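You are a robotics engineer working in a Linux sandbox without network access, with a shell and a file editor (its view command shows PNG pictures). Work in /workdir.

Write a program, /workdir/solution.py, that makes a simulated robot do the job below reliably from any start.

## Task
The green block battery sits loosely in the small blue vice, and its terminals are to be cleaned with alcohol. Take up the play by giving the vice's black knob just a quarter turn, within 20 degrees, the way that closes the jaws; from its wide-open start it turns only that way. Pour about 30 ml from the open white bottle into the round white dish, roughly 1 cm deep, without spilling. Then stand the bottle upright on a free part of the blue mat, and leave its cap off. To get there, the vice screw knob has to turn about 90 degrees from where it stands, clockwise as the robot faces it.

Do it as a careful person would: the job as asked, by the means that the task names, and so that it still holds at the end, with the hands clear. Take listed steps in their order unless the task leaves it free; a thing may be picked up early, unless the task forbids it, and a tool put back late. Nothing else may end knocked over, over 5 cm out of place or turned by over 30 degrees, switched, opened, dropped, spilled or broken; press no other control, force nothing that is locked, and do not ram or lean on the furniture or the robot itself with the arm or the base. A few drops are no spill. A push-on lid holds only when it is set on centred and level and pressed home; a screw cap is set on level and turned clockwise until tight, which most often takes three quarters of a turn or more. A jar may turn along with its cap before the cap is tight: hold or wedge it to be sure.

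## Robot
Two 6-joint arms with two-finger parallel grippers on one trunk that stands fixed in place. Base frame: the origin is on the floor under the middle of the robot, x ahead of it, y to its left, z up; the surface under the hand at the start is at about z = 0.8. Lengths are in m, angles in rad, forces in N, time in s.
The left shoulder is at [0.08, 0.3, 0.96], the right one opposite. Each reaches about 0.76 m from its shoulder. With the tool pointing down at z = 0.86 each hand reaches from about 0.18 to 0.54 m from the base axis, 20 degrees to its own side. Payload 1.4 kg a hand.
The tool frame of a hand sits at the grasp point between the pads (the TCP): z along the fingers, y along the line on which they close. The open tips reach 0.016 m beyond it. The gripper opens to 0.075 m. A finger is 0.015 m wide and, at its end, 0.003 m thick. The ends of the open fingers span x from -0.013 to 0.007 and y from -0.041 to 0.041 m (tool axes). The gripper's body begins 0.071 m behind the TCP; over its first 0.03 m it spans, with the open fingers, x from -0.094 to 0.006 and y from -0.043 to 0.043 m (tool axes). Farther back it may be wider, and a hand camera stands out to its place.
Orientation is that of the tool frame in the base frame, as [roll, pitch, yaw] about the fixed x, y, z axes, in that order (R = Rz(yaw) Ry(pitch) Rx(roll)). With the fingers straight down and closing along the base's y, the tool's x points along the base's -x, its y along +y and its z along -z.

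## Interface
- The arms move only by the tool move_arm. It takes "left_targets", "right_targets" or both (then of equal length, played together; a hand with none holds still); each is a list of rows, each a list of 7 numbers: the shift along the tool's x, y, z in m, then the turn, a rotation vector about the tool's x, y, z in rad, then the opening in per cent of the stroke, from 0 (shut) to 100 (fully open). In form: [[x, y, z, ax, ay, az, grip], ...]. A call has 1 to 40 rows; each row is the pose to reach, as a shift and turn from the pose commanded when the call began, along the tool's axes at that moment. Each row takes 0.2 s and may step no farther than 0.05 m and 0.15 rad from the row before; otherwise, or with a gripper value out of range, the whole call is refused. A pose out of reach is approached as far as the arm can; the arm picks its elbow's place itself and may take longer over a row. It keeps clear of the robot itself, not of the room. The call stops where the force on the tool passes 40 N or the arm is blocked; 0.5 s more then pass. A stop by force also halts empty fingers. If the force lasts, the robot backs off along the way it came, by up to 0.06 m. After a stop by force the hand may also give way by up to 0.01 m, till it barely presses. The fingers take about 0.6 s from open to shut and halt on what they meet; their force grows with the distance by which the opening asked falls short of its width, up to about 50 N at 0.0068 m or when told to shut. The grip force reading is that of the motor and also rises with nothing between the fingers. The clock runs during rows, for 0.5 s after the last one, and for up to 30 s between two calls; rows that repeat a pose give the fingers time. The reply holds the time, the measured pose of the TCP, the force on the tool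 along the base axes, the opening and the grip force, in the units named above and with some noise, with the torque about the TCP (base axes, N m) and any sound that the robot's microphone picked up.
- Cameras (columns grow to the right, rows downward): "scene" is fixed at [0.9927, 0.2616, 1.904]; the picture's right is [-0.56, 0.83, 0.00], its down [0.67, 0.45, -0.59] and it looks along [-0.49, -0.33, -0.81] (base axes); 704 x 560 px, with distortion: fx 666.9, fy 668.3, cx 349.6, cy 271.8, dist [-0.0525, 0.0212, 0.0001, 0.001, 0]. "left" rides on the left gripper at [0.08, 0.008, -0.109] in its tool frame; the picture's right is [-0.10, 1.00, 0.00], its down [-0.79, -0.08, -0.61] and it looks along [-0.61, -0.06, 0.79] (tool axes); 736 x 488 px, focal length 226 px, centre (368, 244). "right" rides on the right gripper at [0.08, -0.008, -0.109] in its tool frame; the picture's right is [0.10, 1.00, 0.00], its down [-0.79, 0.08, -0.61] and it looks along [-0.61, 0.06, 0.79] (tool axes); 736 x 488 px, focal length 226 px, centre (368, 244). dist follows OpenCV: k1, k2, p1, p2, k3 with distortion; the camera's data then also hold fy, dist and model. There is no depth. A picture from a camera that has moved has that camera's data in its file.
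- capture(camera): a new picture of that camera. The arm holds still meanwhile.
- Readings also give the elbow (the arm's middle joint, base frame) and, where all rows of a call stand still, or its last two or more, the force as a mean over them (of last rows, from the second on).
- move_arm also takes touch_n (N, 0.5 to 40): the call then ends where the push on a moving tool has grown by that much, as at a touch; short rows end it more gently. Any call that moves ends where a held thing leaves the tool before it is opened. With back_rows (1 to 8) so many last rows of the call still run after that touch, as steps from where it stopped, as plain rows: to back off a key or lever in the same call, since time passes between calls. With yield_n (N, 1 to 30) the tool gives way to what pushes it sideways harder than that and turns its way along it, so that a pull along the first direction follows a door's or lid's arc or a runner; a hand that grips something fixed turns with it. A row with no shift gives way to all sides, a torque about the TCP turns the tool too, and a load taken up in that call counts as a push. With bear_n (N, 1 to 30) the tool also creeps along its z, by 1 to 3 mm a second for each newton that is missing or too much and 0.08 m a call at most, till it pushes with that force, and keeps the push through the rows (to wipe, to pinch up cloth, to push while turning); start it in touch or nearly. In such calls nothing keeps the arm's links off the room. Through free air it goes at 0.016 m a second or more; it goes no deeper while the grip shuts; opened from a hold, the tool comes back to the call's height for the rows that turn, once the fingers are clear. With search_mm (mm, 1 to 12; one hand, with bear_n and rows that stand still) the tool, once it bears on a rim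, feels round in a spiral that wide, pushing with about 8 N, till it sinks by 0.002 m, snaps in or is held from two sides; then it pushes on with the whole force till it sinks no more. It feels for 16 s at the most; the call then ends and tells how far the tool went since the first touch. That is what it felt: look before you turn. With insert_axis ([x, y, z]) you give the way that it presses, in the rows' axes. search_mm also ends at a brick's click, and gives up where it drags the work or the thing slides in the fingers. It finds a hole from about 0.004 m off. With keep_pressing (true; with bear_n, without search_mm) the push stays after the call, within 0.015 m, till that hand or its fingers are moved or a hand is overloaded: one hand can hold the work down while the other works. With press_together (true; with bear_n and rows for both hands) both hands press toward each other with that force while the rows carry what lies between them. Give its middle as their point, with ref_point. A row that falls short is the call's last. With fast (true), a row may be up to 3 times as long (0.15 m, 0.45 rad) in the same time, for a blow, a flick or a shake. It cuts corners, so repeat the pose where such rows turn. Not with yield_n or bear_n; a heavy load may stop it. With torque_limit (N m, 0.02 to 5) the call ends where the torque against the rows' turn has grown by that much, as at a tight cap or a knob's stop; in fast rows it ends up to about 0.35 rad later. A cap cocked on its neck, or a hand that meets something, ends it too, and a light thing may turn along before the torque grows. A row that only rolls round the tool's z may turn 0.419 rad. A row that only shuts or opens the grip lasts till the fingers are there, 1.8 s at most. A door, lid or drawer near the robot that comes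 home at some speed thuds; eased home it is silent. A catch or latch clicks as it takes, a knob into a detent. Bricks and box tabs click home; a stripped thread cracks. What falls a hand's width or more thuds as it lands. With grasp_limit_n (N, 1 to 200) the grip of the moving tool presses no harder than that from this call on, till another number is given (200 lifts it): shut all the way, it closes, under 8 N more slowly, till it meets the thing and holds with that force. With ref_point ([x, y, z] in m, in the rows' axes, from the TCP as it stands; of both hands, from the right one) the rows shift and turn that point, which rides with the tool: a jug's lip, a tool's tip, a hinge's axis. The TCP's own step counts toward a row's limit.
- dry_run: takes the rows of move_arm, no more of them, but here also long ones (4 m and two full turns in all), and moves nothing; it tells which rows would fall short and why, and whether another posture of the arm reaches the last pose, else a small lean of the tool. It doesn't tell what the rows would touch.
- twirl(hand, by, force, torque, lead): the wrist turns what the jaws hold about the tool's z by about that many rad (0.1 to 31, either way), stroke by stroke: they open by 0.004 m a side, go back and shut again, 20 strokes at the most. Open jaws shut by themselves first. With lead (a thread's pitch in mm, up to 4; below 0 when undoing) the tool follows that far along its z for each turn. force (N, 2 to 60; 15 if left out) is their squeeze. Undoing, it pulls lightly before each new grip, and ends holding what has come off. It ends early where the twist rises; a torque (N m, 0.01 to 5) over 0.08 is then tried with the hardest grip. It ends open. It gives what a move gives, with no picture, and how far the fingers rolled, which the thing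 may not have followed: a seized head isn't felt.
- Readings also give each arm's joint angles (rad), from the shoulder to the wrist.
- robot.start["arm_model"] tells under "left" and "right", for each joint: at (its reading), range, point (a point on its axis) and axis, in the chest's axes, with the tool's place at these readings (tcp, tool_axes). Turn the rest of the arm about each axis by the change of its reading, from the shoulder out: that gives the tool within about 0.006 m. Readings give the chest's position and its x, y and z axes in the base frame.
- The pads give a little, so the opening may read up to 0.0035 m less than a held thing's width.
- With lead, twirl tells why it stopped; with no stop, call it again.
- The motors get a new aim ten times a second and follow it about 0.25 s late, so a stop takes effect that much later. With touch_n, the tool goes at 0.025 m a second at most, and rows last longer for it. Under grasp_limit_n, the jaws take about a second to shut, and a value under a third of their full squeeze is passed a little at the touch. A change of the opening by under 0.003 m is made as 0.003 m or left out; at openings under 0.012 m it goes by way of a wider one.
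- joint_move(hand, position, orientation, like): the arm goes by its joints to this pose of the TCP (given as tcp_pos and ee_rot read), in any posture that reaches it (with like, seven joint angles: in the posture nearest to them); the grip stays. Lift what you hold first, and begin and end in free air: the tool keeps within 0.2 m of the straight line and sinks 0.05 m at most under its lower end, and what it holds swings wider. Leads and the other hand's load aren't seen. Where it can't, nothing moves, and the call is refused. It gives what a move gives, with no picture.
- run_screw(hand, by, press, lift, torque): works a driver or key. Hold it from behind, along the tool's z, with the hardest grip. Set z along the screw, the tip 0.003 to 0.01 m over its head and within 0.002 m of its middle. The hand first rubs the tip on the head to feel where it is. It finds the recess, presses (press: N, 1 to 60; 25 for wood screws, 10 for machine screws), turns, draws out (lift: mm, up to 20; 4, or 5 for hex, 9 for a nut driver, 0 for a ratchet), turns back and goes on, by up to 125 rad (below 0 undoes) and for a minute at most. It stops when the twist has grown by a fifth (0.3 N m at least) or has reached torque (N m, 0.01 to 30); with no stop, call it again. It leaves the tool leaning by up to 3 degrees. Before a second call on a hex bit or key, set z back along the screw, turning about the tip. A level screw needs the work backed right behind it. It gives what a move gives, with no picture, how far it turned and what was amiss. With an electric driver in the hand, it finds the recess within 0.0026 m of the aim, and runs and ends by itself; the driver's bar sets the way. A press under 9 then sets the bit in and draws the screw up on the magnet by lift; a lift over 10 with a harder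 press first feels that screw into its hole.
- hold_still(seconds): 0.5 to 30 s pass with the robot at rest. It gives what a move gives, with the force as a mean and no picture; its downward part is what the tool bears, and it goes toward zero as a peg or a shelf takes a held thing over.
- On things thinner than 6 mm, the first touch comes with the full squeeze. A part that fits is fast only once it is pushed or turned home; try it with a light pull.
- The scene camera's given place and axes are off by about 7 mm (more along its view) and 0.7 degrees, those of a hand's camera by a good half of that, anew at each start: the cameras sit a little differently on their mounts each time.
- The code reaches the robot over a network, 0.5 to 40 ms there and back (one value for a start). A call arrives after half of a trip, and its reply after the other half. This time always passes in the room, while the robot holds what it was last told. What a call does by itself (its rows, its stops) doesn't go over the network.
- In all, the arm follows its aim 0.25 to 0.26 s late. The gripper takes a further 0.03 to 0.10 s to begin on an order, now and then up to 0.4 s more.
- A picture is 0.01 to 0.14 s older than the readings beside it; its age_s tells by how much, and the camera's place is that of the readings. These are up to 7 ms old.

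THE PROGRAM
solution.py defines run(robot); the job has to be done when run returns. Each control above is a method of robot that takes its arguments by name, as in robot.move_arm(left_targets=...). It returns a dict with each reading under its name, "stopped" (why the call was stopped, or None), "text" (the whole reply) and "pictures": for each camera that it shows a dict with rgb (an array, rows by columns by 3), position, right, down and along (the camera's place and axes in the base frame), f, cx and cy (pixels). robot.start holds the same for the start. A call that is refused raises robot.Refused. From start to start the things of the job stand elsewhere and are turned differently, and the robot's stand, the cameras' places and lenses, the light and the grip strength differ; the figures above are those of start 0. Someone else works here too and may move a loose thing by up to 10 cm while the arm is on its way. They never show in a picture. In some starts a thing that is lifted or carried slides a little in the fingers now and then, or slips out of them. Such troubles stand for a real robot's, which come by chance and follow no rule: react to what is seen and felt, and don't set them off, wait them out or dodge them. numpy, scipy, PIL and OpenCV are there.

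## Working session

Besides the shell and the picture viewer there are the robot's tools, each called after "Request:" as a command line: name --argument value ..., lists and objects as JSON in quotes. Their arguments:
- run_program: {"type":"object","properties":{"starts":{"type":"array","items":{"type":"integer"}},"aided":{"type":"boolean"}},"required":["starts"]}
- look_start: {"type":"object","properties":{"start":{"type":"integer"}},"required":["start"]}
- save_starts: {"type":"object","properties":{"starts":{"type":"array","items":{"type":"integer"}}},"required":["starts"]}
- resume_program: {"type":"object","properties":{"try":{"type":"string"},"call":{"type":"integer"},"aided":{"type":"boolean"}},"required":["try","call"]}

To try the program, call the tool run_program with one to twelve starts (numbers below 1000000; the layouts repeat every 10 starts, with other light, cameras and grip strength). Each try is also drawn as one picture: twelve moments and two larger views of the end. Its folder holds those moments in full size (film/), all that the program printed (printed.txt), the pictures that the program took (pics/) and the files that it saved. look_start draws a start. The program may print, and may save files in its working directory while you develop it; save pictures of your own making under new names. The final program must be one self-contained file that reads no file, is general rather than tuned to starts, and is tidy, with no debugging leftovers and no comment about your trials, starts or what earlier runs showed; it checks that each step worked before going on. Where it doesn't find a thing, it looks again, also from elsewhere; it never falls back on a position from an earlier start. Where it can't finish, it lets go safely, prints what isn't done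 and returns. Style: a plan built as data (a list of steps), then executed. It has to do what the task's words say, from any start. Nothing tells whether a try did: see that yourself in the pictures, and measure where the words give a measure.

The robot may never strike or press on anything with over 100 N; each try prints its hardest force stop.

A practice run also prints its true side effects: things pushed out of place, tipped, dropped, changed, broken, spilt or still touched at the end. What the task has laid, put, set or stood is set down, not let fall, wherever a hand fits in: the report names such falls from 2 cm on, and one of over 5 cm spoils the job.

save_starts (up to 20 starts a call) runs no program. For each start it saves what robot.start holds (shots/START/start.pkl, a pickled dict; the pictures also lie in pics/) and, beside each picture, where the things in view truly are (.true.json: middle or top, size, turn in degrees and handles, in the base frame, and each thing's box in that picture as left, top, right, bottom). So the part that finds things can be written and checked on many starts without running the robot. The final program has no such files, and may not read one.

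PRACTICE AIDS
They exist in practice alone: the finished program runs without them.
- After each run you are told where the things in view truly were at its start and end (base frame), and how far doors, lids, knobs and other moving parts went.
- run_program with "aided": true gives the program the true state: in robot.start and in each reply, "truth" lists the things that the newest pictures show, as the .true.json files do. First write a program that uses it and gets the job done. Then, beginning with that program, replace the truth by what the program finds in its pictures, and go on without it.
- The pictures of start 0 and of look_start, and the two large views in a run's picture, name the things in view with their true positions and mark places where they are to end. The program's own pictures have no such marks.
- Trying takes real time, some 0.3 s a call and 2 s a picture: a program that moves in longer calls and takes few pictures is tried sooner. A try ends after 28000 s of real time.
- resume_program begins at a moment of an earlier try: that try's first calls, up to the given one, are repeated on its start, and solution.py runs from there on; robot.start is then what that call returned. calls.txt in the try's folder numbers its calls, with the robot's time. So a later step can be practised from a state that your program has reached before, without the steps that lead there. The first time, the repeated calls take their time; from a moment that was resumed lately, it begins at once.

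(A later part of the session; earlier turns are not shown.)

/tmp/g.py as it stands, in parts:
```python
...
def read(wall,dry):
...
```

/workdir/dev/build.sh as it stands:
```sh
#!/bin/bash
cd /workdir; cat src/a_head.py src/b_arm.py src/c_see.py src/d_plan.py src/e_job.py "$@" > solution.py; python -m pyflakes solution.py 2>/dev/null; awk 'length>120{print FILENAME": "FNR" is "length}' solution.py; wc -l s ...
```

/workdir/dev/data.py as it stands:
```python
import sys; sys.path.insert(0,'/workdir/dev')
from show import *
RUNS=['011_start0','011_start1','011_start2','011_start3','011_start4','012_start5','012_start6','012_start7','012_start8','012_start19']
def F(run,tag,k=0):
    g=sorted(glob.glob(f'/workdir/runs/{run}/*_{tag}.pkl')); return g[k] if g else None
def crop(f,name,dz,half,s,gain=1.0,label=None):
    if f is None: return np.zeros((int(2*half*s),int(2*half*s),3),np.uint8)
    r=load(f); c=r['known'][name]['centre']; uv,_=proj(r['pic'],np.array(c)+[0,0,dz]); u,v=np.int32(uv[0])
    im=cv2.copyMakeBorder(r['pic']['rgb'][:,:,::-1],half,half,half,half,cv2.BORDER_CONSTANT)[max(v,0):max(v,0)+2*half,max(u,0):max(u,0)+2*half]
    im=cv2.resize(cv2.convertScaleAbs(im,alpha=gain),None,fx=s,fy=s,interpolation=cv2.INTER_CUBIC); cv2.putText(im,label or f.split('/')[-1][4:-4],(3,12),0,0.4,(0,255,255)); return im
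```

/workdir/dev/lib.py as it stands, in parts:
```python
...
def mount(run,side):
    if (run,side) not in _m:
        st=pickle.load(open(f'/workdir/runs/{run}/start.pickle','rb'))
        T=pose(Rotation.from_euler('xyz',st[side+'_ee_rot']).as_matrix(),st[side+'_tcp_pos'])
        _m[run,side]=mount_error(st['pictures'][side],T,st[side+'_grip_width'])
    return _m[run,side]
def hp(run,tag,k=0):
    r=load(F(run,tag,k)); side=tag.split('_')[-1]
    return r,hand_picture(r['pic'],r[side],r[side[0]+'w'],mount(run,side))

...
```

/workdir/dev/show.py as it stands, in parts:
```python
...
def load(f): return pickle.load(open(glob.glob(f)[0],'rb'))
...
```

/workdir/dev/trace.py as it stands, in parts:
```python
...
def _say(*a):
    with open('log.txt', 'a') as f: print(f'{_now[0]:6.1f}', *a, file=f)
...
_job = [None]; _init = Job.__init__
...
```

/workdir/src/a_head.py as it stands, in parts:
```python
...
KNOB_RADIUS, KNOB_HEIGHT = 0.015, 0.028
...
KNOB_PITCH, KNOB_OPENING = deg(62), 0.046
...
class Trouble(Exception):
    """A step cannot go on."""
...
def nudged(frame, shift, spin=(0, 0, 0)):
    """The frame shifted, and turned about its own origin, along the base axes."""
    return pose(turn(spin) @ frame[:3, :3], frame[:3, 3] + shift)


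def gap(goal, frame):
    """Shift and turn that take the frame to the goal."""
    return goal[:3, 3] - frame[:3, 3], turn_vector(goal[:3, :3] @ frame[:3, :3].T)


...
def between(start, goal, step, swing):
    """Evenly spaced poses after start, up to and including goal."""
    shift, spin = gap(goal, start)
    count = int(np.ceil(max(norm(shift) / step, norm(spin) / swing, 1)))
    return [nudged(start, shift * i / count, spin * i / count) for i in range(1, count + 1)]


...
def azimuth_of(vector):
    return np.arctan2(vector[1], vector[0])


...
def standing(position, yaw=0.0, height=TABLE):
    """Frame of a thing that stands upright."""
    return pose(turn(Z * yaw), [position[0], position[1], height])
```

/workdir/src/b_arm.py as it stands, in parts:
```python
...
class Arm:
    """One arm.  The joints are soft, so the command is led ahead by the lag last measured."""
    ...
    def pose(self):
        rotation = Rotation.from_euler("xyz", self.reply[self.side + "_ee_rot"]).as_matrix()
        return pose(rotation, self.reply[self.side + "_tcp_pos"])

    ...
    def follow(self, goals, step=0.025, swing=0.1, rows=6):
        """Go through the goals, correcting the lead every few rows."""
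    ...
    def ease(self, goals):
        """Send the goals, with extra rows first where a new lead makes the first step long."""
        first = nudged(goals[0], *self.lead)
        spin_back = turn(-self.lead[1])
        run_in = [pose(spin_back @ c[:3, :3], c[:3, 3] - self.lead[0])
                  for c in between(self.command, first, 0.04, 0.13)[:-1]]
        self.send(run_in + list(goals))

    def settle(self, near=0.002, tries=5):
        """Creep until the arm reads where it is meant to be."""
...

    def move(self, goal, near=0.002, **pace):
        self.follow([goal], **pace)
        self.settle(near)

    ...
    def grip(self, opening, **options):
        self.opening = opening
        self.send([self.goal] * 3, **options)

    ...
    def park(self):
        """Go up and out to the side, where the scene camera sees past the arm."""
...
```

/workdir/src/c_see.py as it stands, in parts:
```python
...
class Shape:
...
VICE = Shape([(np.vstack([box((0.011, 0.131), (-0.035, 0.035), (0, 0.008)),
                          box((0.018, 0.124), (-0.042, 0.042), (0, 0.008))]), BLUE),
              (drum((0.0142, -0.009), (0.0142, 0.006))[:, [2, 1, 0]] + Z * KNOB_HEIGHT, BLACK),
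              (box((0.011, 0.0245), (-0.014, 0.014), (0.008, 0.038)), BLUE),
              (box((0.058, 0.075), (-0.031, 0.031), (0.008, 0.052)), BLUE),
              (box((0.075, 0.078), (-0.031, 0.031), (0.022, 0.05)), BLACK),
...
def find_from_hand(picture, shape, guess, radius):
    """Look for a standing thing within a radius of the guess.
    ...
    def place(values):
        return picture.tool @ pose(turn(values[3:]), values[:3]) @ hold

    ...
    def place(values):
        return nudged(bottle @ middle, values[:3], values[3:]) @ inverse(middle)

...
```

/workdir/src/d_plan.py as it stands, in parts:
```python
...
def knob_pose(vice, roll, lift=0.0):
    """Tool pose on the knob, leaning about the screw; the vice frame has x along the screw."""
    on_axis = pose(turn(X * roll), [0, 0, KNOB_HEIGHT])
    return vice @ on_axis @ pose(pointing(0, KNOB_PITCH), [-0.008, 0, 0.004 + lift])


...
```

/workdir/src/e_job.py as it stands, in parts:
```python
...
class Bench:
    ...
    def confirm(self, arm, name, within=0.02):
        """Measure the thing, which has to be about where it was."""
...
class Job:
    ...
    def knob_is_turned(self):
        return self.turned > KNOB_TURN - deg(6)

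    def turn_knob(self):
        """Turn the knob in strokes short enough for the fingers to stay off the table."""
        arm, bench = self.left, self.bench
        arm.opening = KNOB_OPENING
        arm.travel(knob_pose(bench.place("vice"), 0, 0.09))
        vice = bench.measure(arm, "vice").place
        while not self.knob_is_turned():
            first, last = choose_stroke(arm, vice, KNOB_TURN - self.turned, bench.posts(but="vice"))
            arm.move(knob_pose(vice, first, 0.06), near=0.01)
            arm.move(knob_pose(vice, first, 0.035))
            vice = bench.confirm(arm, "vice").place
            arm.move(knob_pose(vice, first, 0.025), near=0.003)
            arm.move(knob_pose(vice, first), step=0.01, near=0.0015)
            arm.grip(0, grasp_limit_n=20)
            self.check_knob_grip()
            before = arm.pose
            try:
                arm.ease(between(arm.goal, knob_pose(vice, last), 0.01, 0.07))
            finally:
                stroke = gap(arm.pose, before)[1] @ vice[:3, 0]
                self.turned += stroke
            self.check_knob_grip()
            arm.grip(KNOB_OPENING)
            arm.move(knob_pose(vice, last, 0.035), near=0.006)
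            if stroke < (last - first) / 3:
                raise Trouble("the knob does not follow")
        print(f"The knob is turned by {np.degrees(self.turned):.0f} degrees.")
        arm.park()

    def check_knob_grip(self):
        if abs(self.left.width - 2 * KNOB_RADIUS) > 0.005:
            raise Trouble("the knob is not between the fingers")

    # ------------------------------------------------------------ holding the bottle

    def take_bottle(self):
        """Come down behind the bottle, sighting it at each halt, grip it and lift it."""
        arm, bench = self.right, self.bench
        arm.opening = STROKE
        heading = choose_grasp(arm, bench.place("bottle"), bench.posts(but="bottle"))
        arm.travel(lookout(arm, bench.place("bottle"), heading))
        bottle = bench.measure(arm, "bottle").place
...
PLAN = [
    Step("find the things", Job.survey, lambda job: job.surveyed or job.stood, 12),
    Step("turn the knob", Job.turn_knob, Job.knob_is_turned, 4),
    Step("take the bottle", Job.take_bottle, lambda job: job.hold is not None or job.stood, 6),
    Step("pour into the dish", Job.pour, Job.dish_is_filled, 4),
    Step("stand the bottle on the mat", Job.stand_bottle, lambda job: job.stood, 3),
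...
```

View /tmp/k.png

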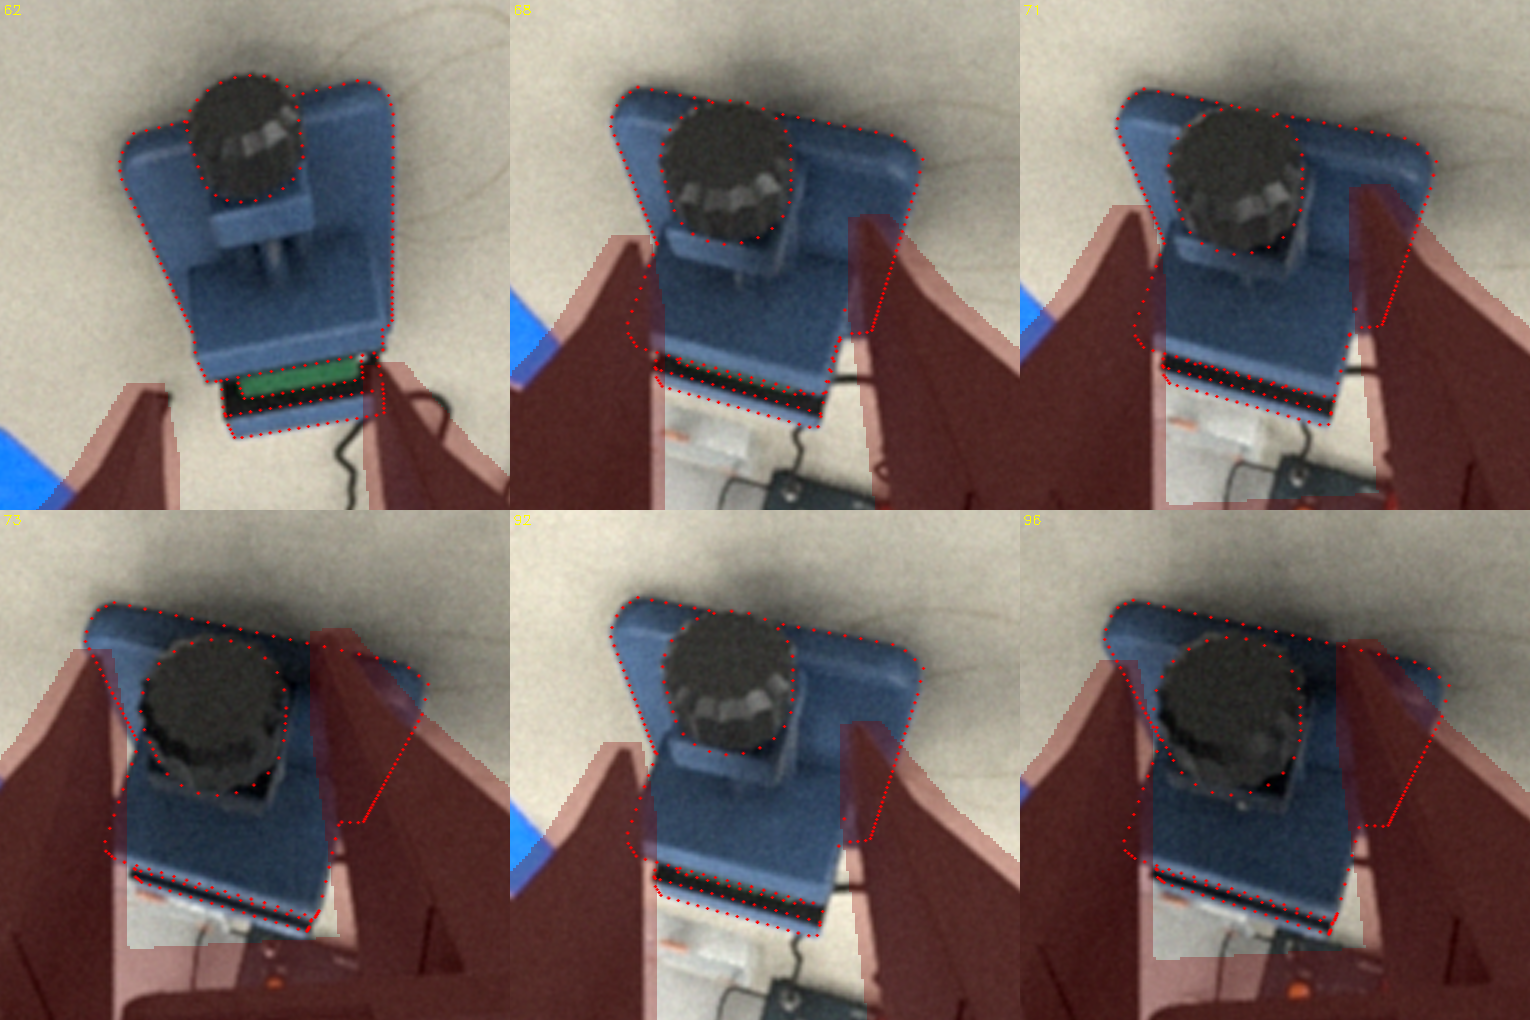

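```bash
cd /workdir/dev; cat > t_vb.py <<'EOF'
from lib import *
for run in RUNS:
    out=[]
    for tag,k in (('vice90_left',0),('vice35_left',0),('vice35_left',1)):
        r,p=hp(run,tag,k); c=np.array(r['known']['vice screw knob']['centre'])
        s=find_from_hand(p,VICE,standing(c),0.025)
        out.append(f"{((s.place[:3,3]-[*c[:2],0.8])*1000).round(1)} y{np.degrees(azimuth_of(s.place[:3,0])):.0f} q{s.quality:.2f}")
    g=[load(F(run,t,k)) for k in (0,1) for t in ('vice0_left','gripped_left','turned_left')]
    print(run,c[:2],*out,'mount',(mount(run,'left')*1000).round(1),(mount(run,'right')*1000).round(1))
    print('     now',[x['known']['vice screw knob']['now'] for x in g],'w',[x['lw'] for x in g if x['lw']<0.04])
r=load(F(RUNS[0],'vice90_left'))
for k in ('vice screw knob','small vice','vice jaw'): print(r['known'][k])
EOF
python t_vb.py
```

```text
011_start0 [0.44  0.151] [ 4.9 -1.1 -0.6] y5 q0.74 [ 5.8 -1.  -1.1] y4 q0.68 [ 4.7 -0.4 -0.8] y3 q0.68 mount [ 2.3 -1.6 -2. ] [ 0.8 -1.4  1.8]
     now [-0.0, 2.6, 47.1, 47.2, 47.8, 91.9] w [0.0303, 0.0299, 0.0303, 0.0303]
011_start1 [0.439 0.251] [ 3.3  0.4 -2.1] y2 q0.72 [2.1 1.4 2.2] y1 q0.65 [1.8 1.6 2.1] y1 q0.64 mount [-2.6  0.5  1.2] [ 0.1 -2.1  0. ]
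     now [-0.0, 1.0, 46.1, 46.1, 45.8, 88.7] w [0.0299, 0.0297, 0.0292, 0.0292]
011_start2 [0.44  0.201] [ 5.4 -2.1 -0.3] y1 q0.67 [ 4.3 -1.  -1.1] y1 q0.58 [ 3.5 -0.6 -0.9] y0 q0.59 mount [ 0.9 -0.1 -0.8] [2.1 1.  0.9]
     now [-0.0, 0.9, 45.9, 46.0, 46.3, 90.5] w [0.0294, 0.0294, 0.0298, 0.0298]
011_start3 [0.39  0.249] [ 6.5  1.  -5.2] y3 q0.71 [  5.3  -0.3 -10.3] y2 q0.64 [  4.5  -0.1 -10.7] y2 q0.64 mount [ 2.9 -1.9 -0.6] [-0.4 -1.1  2.9]
     now [-0.0, 2.2, 48.9, 49.0, 49.4, 92.1] w [0.0296, 0.0291, 0.0303, 0.0299]
011_start4 [0.489 0.25 ] [ 4.7 -0.8 -3.2] y-2 q0.73 [ 3.   0.5 -4.5] y-2 q0.65 [ 2.7 -0.2 -4.6] y-2 q0.63 mount [-2.5 -0.   7.9] [1.9 1.1 1.6]
     now [-0.0, 0.1, 43.5, 43.5, 43.3, 87.9] w [0.0294, 0.0294, 0.0297, 0.0294]
012_start5 [0.439 0.2  ] [ 4.8  0.  -4. ] y1 q0.75 [ 4.3  0.  -4.4] y1 q0.64 [ 4.3  0.3 -4. ] y0 q0.64 mount [6.8 0.9 1.3] [-1.4  4.5  2.7]
     now [-0.0, 0.9, 46.1, 46.1, 46.4, 89.7] w [0.0296, 0.0294, 0.0298, 0.0298]
012_start6 [0.439 0.201] [ 5.7 -1.4 -0.2] y-0 q0.66 [ 4.2 -0.4 -1.3] y-1 q0.55 [ 4.  -0.5 -0.5] y-1 q0.53 mount [ 2.2  2.1 -1.5] [-1.4  0.4  3.3]
     now [-0.0, 1.6, 47.4, 47.4, 47.7, 91.7] w [0.0296, 0.0292, 0.03, 0.03]
012_start7 [0.489 0.25 ] [ 6.   1.1 -5.5] y-3 q0.75 [ 2.6  0.7 -7.1] y-3 q0.66 [ 3.6  0.8 -5.5] y-4 q0.65 mount [ 8.4  5.1 -8.5] [2.7 3.7 1. ]
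     now [-0.0, 0.2, 45.3, 45.3, 45.3, 89.0] w [0.0299, 0.0299, 0.0302, 0.0302]
012_start8 [0.439 0.25 ] [ 4.8 -0.6 -2.2] y-1 q0.70 [ 1.9  0.1 -3. ] y-1 q0.60 [ 2.4  0.7 -3.1] y-1 q0.58 mount [-2.6  1.4  4.9] [3.7 2.3 0.7]
     now [-0.0, 0.0, 44.1, 44.1, 44.1, 88.6] w [0.0296, 0.0296, 0.0296, 0.0296]
012_start19 [0.439 0.202] [ 4.3 -0.6 -0.6] y1 q0.73 [ 3.4 -0.2 -0.7] y0 q0.63 [ 3.7 -1.6 -0.8] y-1 q0.63 mount [2.2 3.2 4.7] [ 1.8  1.7 -1.8]
     now [-0.0, 1.6, 46.4, 46.4, 46.6, 90.3] w [0.0294, 0.0294, 0.0298, 0.0298]
{'name': 'vice screw knob', 'centre': [0.439, 0.15, 0.828], 'handles': [[0.439, 0.15, 0.828]], 'moves': 'turns', 'axis': [1.0, 0.0, 0.0], 'pivot': [0.44, 0.15, 0.828], 'now': -0.0, 'shut_open': [0.0, 2340.0]}
{'name': 'small vice', 'centre': [0.51, 0.15, 0.826], 'size': [0.084, 0.12, 0.052], 'yaw': -90.0, 'tilt': 0, 'foot_top_z': [0.8, 0.852]}
{'name': 'vice jaw', 'centre': [0.505, 0.15, 0.833], 'moves': 'slides', 'axis': [1.0, 0.0, 0.0], 'now': 0.0, 'shut_open': [0.0, 0.026]}
```

```bash
cd /workdir; python - <<'EOF'
import re
p='src/d_plan.py'; s=open(p).read()
s=s.replace("[-0.008, 0, 0.004 + lift])","[-0.013, 0, 0.007 + lift])")
s=s.replace('''"""Tool pose on the knob, leaning about the screw; the vice frame has x along the screw."""''','''"""Tool pose on the knob, short of the bracket behind it and leaning about the screw (the vice's x)."""''')
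open(p,'w').write(s)
p='src/e_job.py'; s=open(p).read()
old=s[s.index("            vice = bench.confirm(arm, \"vice\").place\n"):s.index("    # ------------------------------------------------------------ holding the bottle")]
new='''            vice = self.grip_knob(bench.confirm(arm, "vice").place, first)
            before = arm.pose
            try:
                arm.ease(between(arm.goal, knob_pose(vice, last), 0.01, 0.07))
            finally:
                stroke = gap(arm.pose, before)[1] @ vice[:3, 0]
                self.turned += stroke
            if stroke < (last - first) / 3 or abs(arm.width - 2 * KNOB_RADIUS) > 0.005:
                raise Trouble("the knob does not follow")
            arm.grip(KNOB_OPENING)
            arm.move(knob_pose(vice, last, 0.035), near=0.006)
        print(f"The knob is turned by {np.degrees(self.turned):.0f} degrees.")
        arm.park()

    def grip_knob(self, vice, roll):
        """Grip the knob and nothing else, which the opening tells; returns the vice frame as felt."""
        arm = self.left
        arm.move(knob_pose(vice, roll, 0.025), near=0.003)
        for _ in range(3):
            arm.move(knob_pose(vice, roll), step=0.01, tries=3)
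            arm.grip(0, grasp_limit_n=20)
            excess = arm.width - 2 * KNOB_RADIUS
            if -0.002 < excess < 0.0008:
                return vice
            arm.grip(KNOB_OPENING)
            vice = nudged(vice, np.sign(excess) * (0.001 * Z - 0.003 * vice[:3, 0]))
        raise Trouble("the knob is not between the fingers")

'''
s=s.replace(old,new); open(p,'w').write(s)
p='src/b_arm.py'; s=open(p).read()
s=s.replace('''    def move(self, goal, near=0.002, **pace):
        self.follow([goal], **pace)
        self.settle(near)''','''    def move(self, goal, near=0.002, tries=5, **pace):
        self.follow([goal], **pace)
        self.settle(near, tries)''')
open(p,'w').write(s)
EOF
cat > dev/knobtrace.py <<'EOF'

# development: knob only
_grip = Arm.grip
def _grip2(self, opening, **o):
    def rep(tag):
        roll = np.degrees(np.arctan2(self.pose[2, 1], self.pose[1, 1]))
        _say(tag, 'off', (1000 * gap(self.pose, self.goal)[0]).round(1), f'roll {roll:.1f} w {self.width} F', self.reply['left_ft_force'], self.reply['left_ft_torque'])
    rep('before'); _grip(self, opening, **o); rep('after ')
Arm.grip = _grip2
PLAN[:] = PLAN[:2]
Arm.park0 = Arm.park
Arm.park = lambda self: None if _job[0].knob_is_turned() else self.park0()
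EOF
dev/build.sh dev/trace.py dev/knobtrace.py | tail -1
```

```text
1315 solution.py
```

Request:
run_program --starts '[20,10,13,14,17,16]' --aided true

```text
start 20: the program ran to its end; ended at 63 s after 40 calls; force stops 0; side effects: none; picture: runs/015_start20/film.png
truly, at the start (base frame, m): vice screw knob middle [0.439, 0.15, 0.828], turned to -0.0 degrees (shut 0.0, open 2340.0); alcohol bottle middle [0.401, -0.18, 0.866], turned 140.0 degrees; solvent dish middle [0.534, -0.135, 0.815], turned 117.0 degrees; blue bench mat middle [0.775, -0.33, 0.801], turned -90.0 degrees; lid middle [0.55, -0.25, 0.808], turned -90.0 degrees; vice jaw middle [0.505, 0.15, 0.833], slid to 0.0 (shut 0.0, open 0.026); small vice middle [0.51, 0.15, 0.826], turned -90.0 degrees; block battery middle [0.528, 0.152, 0.834], turned 107.0 degrees; curved tweezers middle [0.623, -0.266, 0.803], turned -90.0 degrees; tweezers leaf middle [0.623, -0.266, 0.807], turned to 5.0 degrees (shut 5.0, open 0.0); thin heat-shrink sleeve middle [0.638, -0.352, 0.803], turned -70.0 degrees; wide heat-shrink sleeve middle [0.634, -0.422, 0.805], turned -80.0 degrees; wide heat-shrink sleeve middle [0.618, -0.46, 0.805], turned -25.0 degrees; processor chip middle [0.7, -0.342, 0.811], turned -90.0 degrees; solid-core audio wire middle [0.681, -0.472, 0.803], turned -90.0 degrees; bus buffer chip middle [0.729, -0.28, 0.811], turned -90.0 degrees
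truly, at the end (base frame, m): vice screw knob middle [0.439, 0.151, 0.828], turned to 90.1 degrees (shut 0.0, open 2340.0); alcohol bottle middle [0.401, -0.18, 0.866], turned 140.0 degrees; solvent dish middle [0.534, -0.135, 0.815], turned 117.0 degrees; blue bench mat middle [0.775, -0.33, 0.801], turned -90.0 degrees; vice jaw middle [0.506, 0.15, 0.833], slid to 0.001 (shut 0.0, open 0.026); small vice middle [0.51, 0.15, 0.826], turned -90.0 degrees; block battery middle [0.528, 0.152, 0.834], turned -145.0 degrees; flux brush middle [0.659, 0.045, 0.807], turned -28.0 degrees; wand cable middle [0.748, 0.239, 0.807]; lid middle [0.55, -0.25, 0.808], turned -90.0 degrees; video chip middle [0.709, -0.178, 0.811], turned -90.0 degrees; wide heat-shrink tubing middle [0.851, 0.07, 0.806], turned 1.0 degrees; wide heat-shrink sleeve middle [0.618, -0.46, 0.805], turned -25.0 degrees; medium heat-shrink tubing middle [0.864, 0.066, 0.805], turned 2.0 degrees; tweezers leaf middle [0.623, -0.266, 0.807], turned to 5.0 degrees (shut 5.0, open 0.0)
truly, parts that move: vice screw knob turns from 0 (shut) to 2340 (open) degrees: -0 at the start, -0 to 90.1 on the way, 90.1 at the end; vice jaw slides from 0 (shut) to 26 (open) mm: 0 at the start, 0 to 1 on the way, 1 at the end; tweezers leaf turns from 5 (shut) to 0 (open) degrees: 5 at the start, 5 to 5 on the way, 5 at the end; phase trimmer wheel turns from -130 (shut) to 130 (open) degrees: -0 at the start, -0 to -0 on the way, -0 at the end
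The knob is turned by 90 degrees.
The job is done.

start 10: the program ran to its end; ended at 61 s after 43 calls; force stops 0; side effects: none; picture: runs/015_start10/film.png
truly, at the start (base frame, m): vice screw knob middle [0.439, 0.15, 0.828], turned to -0.0 degrees (shut 0.0, open 2340.0); alcohol bottle middle [0.401, -0.18, 0.866], turned 140.0 degrees; solvent dish middle [0.534, -0.135, 0.815], turned 117.0 degrees; blue bench mat middle [0.775, -0.33, 0.801], turned -90.0 degrees; lid middle [0.55, -0.25, 0.808], turned -90.0 degrees; vice jaw middle [0.505, 0.15, 0.833], slid to 0.0 (shut 0.0, open 0.026); small vice middle [0.51, 0.15, 0.826], turned -90.0 degrees; block battery middle [0.528, 0.152, 0.834], turned 107.0 degrees; curved tweezers middle [0.623, -0.266, 0.803], turned -90.0 degrees; tweezers leaf middle [0.623, -0.266, 0.807], turned to 5.0 degrees (shut 5.0, open 0.0); thin heat-shrink sleeve middle [0.638, -0.352, 0.803], turned -70.0 degrees; wide heat-shrink sleeve middle [0.634, -0.422, 0.805], turned -80.0 degrees; wide heat-shrink sleeve middle [0.618, -0.46, 0.805], turned -25.0 degrees; processor chip middle [0.7, -0.342, 0.811], turned -90.0 degrees; board power switch middle [0.712, -0.394, 0.816], slid to 0.0 (shut 0.0, open 0.006); bus buffer chip middle [0.729, -0.28, 0.811], turned -90.0 degrees
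truly, at the end (base frame, m): vice screw knob middle [0.439, 0.151, 0.828], turned to 88.6 degrees (shut 0.0, open 2340.0); alcohol bottle middle [0.401, -0.18, 0.866], turned 140.0 degrees; solvent dish middle [0.534, -0.135, 0.815], turned 117.0 degrees; blue bench mat middle [0.775, -0.33, 0.801], turned -90.0 degrees; vice jaw middle [0.506, 0.15, 0.833], slid to 0.001 (shut 0.0, open 0.026); small vice middle [0.51, 0.15, 0.826], turned -90.0 degrees; block battery middle [0.528, 0.152, 0.834], turned -145.0 degrees; flux brush middle [0.659, 0.045, 0.807], turned -28.0 degrees; wand cable middle [0.748, 0.239, 0.807]; lid middle [0.55, -0.25, 0.808], turned -90.0 degrees; video chip middle [0.709, -0.178, 0.811], turned -90.0 degrees; wide heat-shrink tubing middle [0.851, 0.07, 0.806], turned 1.0 degrees; wide heat-shrink sleeve middle [0.618, -0.46, 0.805], turned -25.0 degrees; medium heat-shrink tubing middle [0.864, 0.066, 0.805], turned 2.0 degrees; tweezers leaf middle [0.623, -0.266, 0.807], turned to 5.0 degrees (shut 5.0, open 0.0)
truly, parts that move: vice screw knob turns from 0 (shut) to 2340 (open) degrees: -0 at the start, -0 to 88.6 on the way, 88.6 at the end; vice jaw slides from 0 (shut) to 26 (open) mm: 0 at the start, 0 to 1 on the way, 1 at the end; tweezers leaf turns from 5 (shut) to 0 (open) degrees: 5 at the start, 5 to 5 on the way, 5 at the end; board power switch slides from 0 (shut) to 6 (open) mm: 0 at the start, 0 to 0 on the way, 0 at the end; phase trimmer wheel turns from -130 (shut) to 130 (open) degrees: -0 at the start, -0 to -0 on the way, -0 at the end
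The knob is turned by 90 degrees.
The job is done.

start 13: the program ran to its end; ended at 57 s after 38 calls; force stops 0; side effects: none; picture: runs/015_start13/film.png
truly, at the start (base frame, m): vice screw knob middle [0.389, 0.25, 0.828], turned to -0.0 degrees (shut 0.0, open 2340.0); alcohol bottle middle [0.402, 0.013, 0.866], turned -172.0 degrees; solvent dish middle [0.479, 0.134, 0.815], turned 37.0 degrees; blue bench mat middle [0.725, -0.23, 0.801], turned -90.0 degrees; vice jaw middle [0.455, 0.25, 0.833], slid to 0.0 (shut 0.0, open 0.026); block battery middle [0.478, 0.252, 0.834], turned 107.0 degrees; small vice middle [0.46, 0.25, 0.826], turned -90.0 degrees; lid middle [0.5, -0.15, 0.808], turned -90.0 degrees; wide heat-shrink sleeve middle [0.568, -0.36, 0.805], turned -25.0 degrees; wide heat-shrink sleeve middle [0.584, -0.322, 0.805], turned -80.0 degrees; thin heat-shrink sleeve middle [0.588, -0.252, 0.803], turned -70.0 degrees; curved tweezers middle [0.573, -0.166, 0.803], turned -90.0 degrees; tweezers leaf middle [0.573, -0.166, 0.807], turned to 5.0 degrees (shut 5.0, open 0.0); solid-core audio wire middle [0.631, -0.372, 0.803], turned -90.0 degrees; processor chip middle [0.65, -0.242, 0.811], turned -90.0 degrees; board power switch middle [0.662, -0.294, 0.816], slid to 0.0 (shut 0.0, open 0.006)
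truly, at the end (base frame, m): vice screw knob middle [0.389, 0.249, 0.828], turned to 111.3 degrees (shut 0.0, open 2340.0); alcohol bottle middle [0.402, 0.013, 0.866], turned -172.0 degrees; solvent dish middle [0.479, 0.134, 0.815], turned 37.0 degrees; blue bench mat middle [0.725, -0.23, 0.801], turned -90.0 degrees; vice jaw middle [0.456, 0.25, 0.833], slid to 0.0012 (shut 0.0, open 0.026); small vice middle [0.46, 0.25, 0.826], turned -90.0 degrees; block battery middle [0.478, 0.251, 0.834], turned -145.0 degrees; flux brush middle [0.609, 0.145, 0.807], turned -28.0 degrees; wand cable middle [0.698, 0.339, 0.807]; lid middle [0.5, -0.15, 0.808], turned -90.0 degrees; wide heat-shrink sleeve middle [0.568, -0.36, 0.805], turned -25.0 degrees; test cartridge middle [0.596, -0.49, 0.809], turned -90.0 degrees; video chip middle [0.659, -0.078, 0.811], turned -90.0 degrees; wide heat-shrink tubing middle [0.801, 0.17, 0.806], turned 1.0 degrees; wide heat-shrink sleeve middle [0.584, -0.322, 0.805], turned -80.0 degrees; thin heat-shrink sleeve middle [0.566, -0.282, 0.803], turned -125.0 degrees
truly, parts that move: vice screw knob turns from 0 (shut) to 2340 (open) degrees: -0 at the start, -0 to 111.3 on the way, 111.3 at the end; vice jaw slides from 0 (shut) to 26 (open) mm: 0 at the start, 0 to 1.2 on the way, 1.2 at the end; tweezers leaf turns from 5 (shut) to 0 (open) degrees: 5 at the start, 5 to 5 on the way, 5 at the end; board power switch slides from 0 (shut) to 6 (open) mm: 0 at the start, 0 to 0 on the way, 0 at the end; reset button slides from 0 (shut) to 2 (open) mm: -0 at the start, -0 to -0 on the way, -0 at the end
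The knob is turned by 92 degrees.
The job is done.

start 14: the program ran to its end; ended at 62 s after 44 calls; force stops 0; side effects: none; picture: runs/015_start14/film.png
truly, at the start (base frame, m): vice screw knob middle [0.489, 0.25, 0.828], turned to -0.0 degrees (shut 0.0, open 2340.0); alcohol bottle middle [0.576, -0.038, 0.866], turned 135.0 degrees; solvent dish middle [0.448, 0.076, 0.815], turned 106.0 degrees; blue bench mat middle [0.825, -0.23, 0.801], turned -90.0 degrees; vice jaw middle [0.555, 0.25, 0.833], slid to 0.0 (shut 0.0, open 0.026); small vice middle [0.56, 0.25, 0.826], turned -90.0 degrees; block battery middle [0.578, 0.252, 0.834], turned 107.0 degrees; lid middle [0.6, -0.15, 0.808], turned -90.0 degrees; wide heat-shrink sleeve middle [0.668, -0.36, 0.805], turned -25.0 degrees; wide heat-shrink sleeve middle [0.684, -0.322, 0.805], turned -80.0 degrees; curved tweezers middle [0.673, -0.166, 0.803], turned -90.0 degrees; tweezers leaf middle [0.673, -0.166, 0.807], turned to 5.0 degrees (shut 5.0, open 0.0); solid-core audio wire middle [0.731, -0.372, 0.803], turned -90.0 degrees; processor chip middle [0.75, -0.242, 0.811], turned -90.0 degrees; test cartridge middle [0.696, -0.49, 0.809], turned -90.0 degrees; flux brush middle [0.709, 0.145, 0.807], turned -28.0 degrees
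truly, at the end (base frame, m): vice screw knob middle [0.489, 0.25, 0.828], turned to 89.7 degrees (shut 0.0, open 2340.0); alcohol bottle middle [0.576, -0.038, 0.866], turned 135.0 degrees; solvent dish middle [0.448, 0.076, 0.815], turned 106.0 degrees; blue bench mat middle [0.825, -0.23, 0.801], turned -90.0 degrees; vice jaw middle [0.556, 0.25, 0.833], slid to 0.001 (shut 0.0, open 0.026); small vice middle [0.56, 0.25, 0.826], turned -90.0 degrees; block battery middle [0.578, 0.252, 0.834], turned -144.0 degrees; flux brush middle [0.709, 0.145, 0.807], turned -28.0 degrees; wand cable middle [0.798, 0.339, 0.807]; lid middle [0.6, -0.15, 0.808], turned -90.0 degrees; video chip middle [0.759, -0.078, 0.811], turned -90.0 degrees; wide heat-shrink tubing middle [0.901, 0.17, 0.806], turned 1.0 degrees; tweezers leaf middle [0.673, -0.166, 0.807], turned to 5.0 degrees (shut 5.0, open 0.0)
truly, parts that move: vice screw knob turns from 0 (shut) to 2340 (open) degrees: -0 at the start, -0 to 89.7 on the way, 89.7 at the end; vice jaw slides from 0 (shut) to 26 (open) mm: 0 at the start, 0 to 1 on the way, 1 at the end; tweezers leaf turns from 5 (shut) to 0 (open) degrees: 5 at the start, 5 to 5 on the way, 5 at the end; reset button slides from 0 (shut) to 2 (open) mm: -0 at the start, -0 to -0 on the way, -0 at the end; phase trimmer wheel turns from -130 (shut) to 130 (open) degrees: -0 at the start, -0 to -0 on the way, -0 at the end
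The knob is turned by 90 degrees.
The job is done.

start 17: the program ran to its end; ended at 60 s after 40 calls; force stops 0; side effects: none; picture: runs/015_start17/film.png
truly, at the start (base frame, m): vice screw knob middle [0.489, 0.25, 0.828], turned to -0.0 degrees (shut 0.0, open 2340.0); alcohol bottle middle [0.411, -0.004, 0.866], turned 3.0 degrees; solvent dish middle [0.524, 0.048, 0.815], turned -112.0 degrees; blue bench mat middle [0.825, -0.23, 0.801], turned -90.0 degrees; vice jaw middle [0.555, 0.25, 0.833], slid to 0.0 (shut 0.0, open 0.026); small vice middle [0.56, 0.25, 0.826], turned -90.0 degrees; block battery middle [0.578, 0.252, 0.834], turned 107.0 degrees; lid middle [0.6, -0.15, 0.808], turned -90.0 degrees; wide heat-shrink sleeve middle [0.668, -0.36, 0.805], turned -25.0 degrees; wide heat-shrink sleeve middle [0.684, -0.322, 0.805], turned -80.0 degrees; thin heat-shrink sleeve middle [0.688, -0.252, 0.803], turned -70.0 degrees; curved tweezers middle [0.673, -0.166, 0.803], turned -90.0 degrees; tweezers leaf middle [0.673, -0.166, 0.807], turned to 5.0 degrees (shut 5.0, open 0.0); processor chip middle [0.75, -0.242, 0.811], turned -90.0 degrees; test cartridge middle [0.696, -0.49, 0.809], turned -90.0 degrees; flux brush middle [0.709, 0.145, 0.807], turned -28.0 degrees
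truly, at the end (base frame, m): vice screw knob middle [0.489, 0.249, 0.828], turned to 94.9 degrees (shut 0.0, open 2340.0); alcohol bottle middle [0.411, -0.004, 0.866], turned 3.0 degrees; solvent dish middle [0.524, 0.048, 0.815], turned -112.0 degrees; blue bench mat middle [0.825, -0.23, 0.801], turned -90.0 degrees; vice jaw middle [0.556, 0.25, 0.833], slid to 0.0011 (shut 0.0, open 0.026); small vice middle [0.56, 0.25, 0.826], turned -90.0 degrees; block battery middle [0.578, 0.251, 0.834], turned -147.0 degrees; flux brush middle [0.709, 0.145, 0.807], turned -28.0 degrees; wand cable middle [0.798, 0.339, 0.807]; lid middle [0.6, -0.15, 0.808], turned -90.0 degrees; video chip middle [0.759, -0.078, 0.811], turned -90.0 degrees; medium heat-shrink tubing middle [0.914, 0.166, 0.805], turned 2.0 degrees; tweezers leaf middle [0.673, -0.166, 0.807], turned to 5.0 degrees (shut 5.0, open 0.0)
truly, parts that move: vice screw knob turns from 0 (shut) to 2340 (open) degrees: -0 at the start, -0 to 94.9 on the way, 94.9 at the end; vice jaw slides from 0 (shut) to 26 (open) mm: 0 at the start, 0 to 1.1 on the way, 1.1 at the end; tweezers leaf turns from 5 (shut) to 0 (open) degrees: 5 at the start, 5 to 5 on the way, 5 at the end; phase trimmer wheel turns from -130 (shut) to 130 (open) degrees: -0 at the start, -0 to -0 on the way, -0 at the end
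The knob is turned by 90 degrees.
The job is done.

start 16: the program ran to its end; ended at 63 s after 44 calls; force stops 0; side effects: none; picture: runs/015_start16/film.png
truly, at the start (base frame, m): vice screw knob middle [0.439, 0.2, 0.828], turned to -0.0 degrees (shut 0.0, open 2340.0); alcohol bottle middle [0.423, -0.074, 0.866], turned 78.0 degrees; solvent dish middle [0.441, 0.074, 0.815], turned -166.0 degrees; blue bench mat middle [0.775, -0.28, 0.801], turned -90.0 degrees; vice jaw middle [0.505, 0.2, 0.833], slid to 0.0 (shut 0.0, open 0.026); small vice middle [0.51, 0.2, 0.826], turned -90.0 degrees; block battery middle [0.528, 0.202, 0.834], turned 107.0 degrees; lid middle [0.55, -0.2, 0.808], turned -90.0 degrees; curved tweezers middle [0.623, -0.216, 0.803], turned -90.0 degrees; tweezers leaf middle [0.623, -0.216, 0.807], turned to 5.0 degrees (shut 5.0, open 0.0); thin heat-shrink sleeve middle [0.638, -0.302, 0.803], turned -70.0 degrees; wide heat-shrink sleeve middle [0.618, -0.41, 0.805], turned -25.0 degrees; wide heat-shrink sleeve middle [0.634, -0.372, 0.805], turned -80.0 degrees; processor chip middle [0.7, -0.292, 0.811], turned -90.0 degrees; board power switch middle [0.712, -0.344, 0.816], slid to 0.0 (shut 0.0, open 0.006); bus buffer chip middle [0.729, -0.23, 0.811], turned -90.0 degrees
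truly, at the end (base frame, m): vice screw knob middle [0.44, 0.2, 0.828], turned to 91.0 degrees (shut 0.0, open 2340.0); alcohol bottle middle [0.423, -0.074, 0.866], turned 78.0 degrees; solvent dish middle [0.441, 0.074, 0.815], turned -166.0 degrees; blue bench mat middle [0.775, -0.28, 0.801], turned -90.0 degrees; vice jaw middle [0.506, 0.2, 0.833], slid to 0.001 (shut 0.0, open 0.026); small vice middle [0.51, 0.2, 0.826], turned -90.0 degrees; block battery middle [0.528, 0.202, 0.834], turned -144.0 degrees; flux brush middle [0.659, 0.095, 0.807], turned -28.0 degrees; wand cable middle [0.748, 0.289, 0.807]; lid middle [0.55, -0.2, 0.808], turned -90.0 degrees; video chip middle [0.709, -0.128, 0.811], turned -90.0 degrees; medium heat-shrink tubing middle [0.864, 0.116, 0.805], turned 2.0 degrees
truly, parts that move: vice screw knob turns from 0 (shut) to 2340 (open) degrees: -0 at the start, -0 to 91 on the way, 91 at the end; vice jaw slides from 0 (shut) to 26 (open) mm: 0 at the start, 0 to 1 on the way, 1 at the end; tweezers leaf turns from 5 (shut) to 0 (open) degrees: 5 at the start, 5 to 5 on the way, 5 at the end; board power switch slides from 0 (shut) to 6 (open) mm: 0 at the start, 0 to 0 on the way, 0 at the end; phase trimmer wheel turns from -130 (shut) to 130 (open) degrees: -0 at the start, -0 to -0 on the way, -0 at the end; reset button slides from 0 (shut) to 2 (open) mm: -0 at the start, -0 to -0 on the way, -0 at the end
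The knob is turned by 89 degrees.
The job is done.
```

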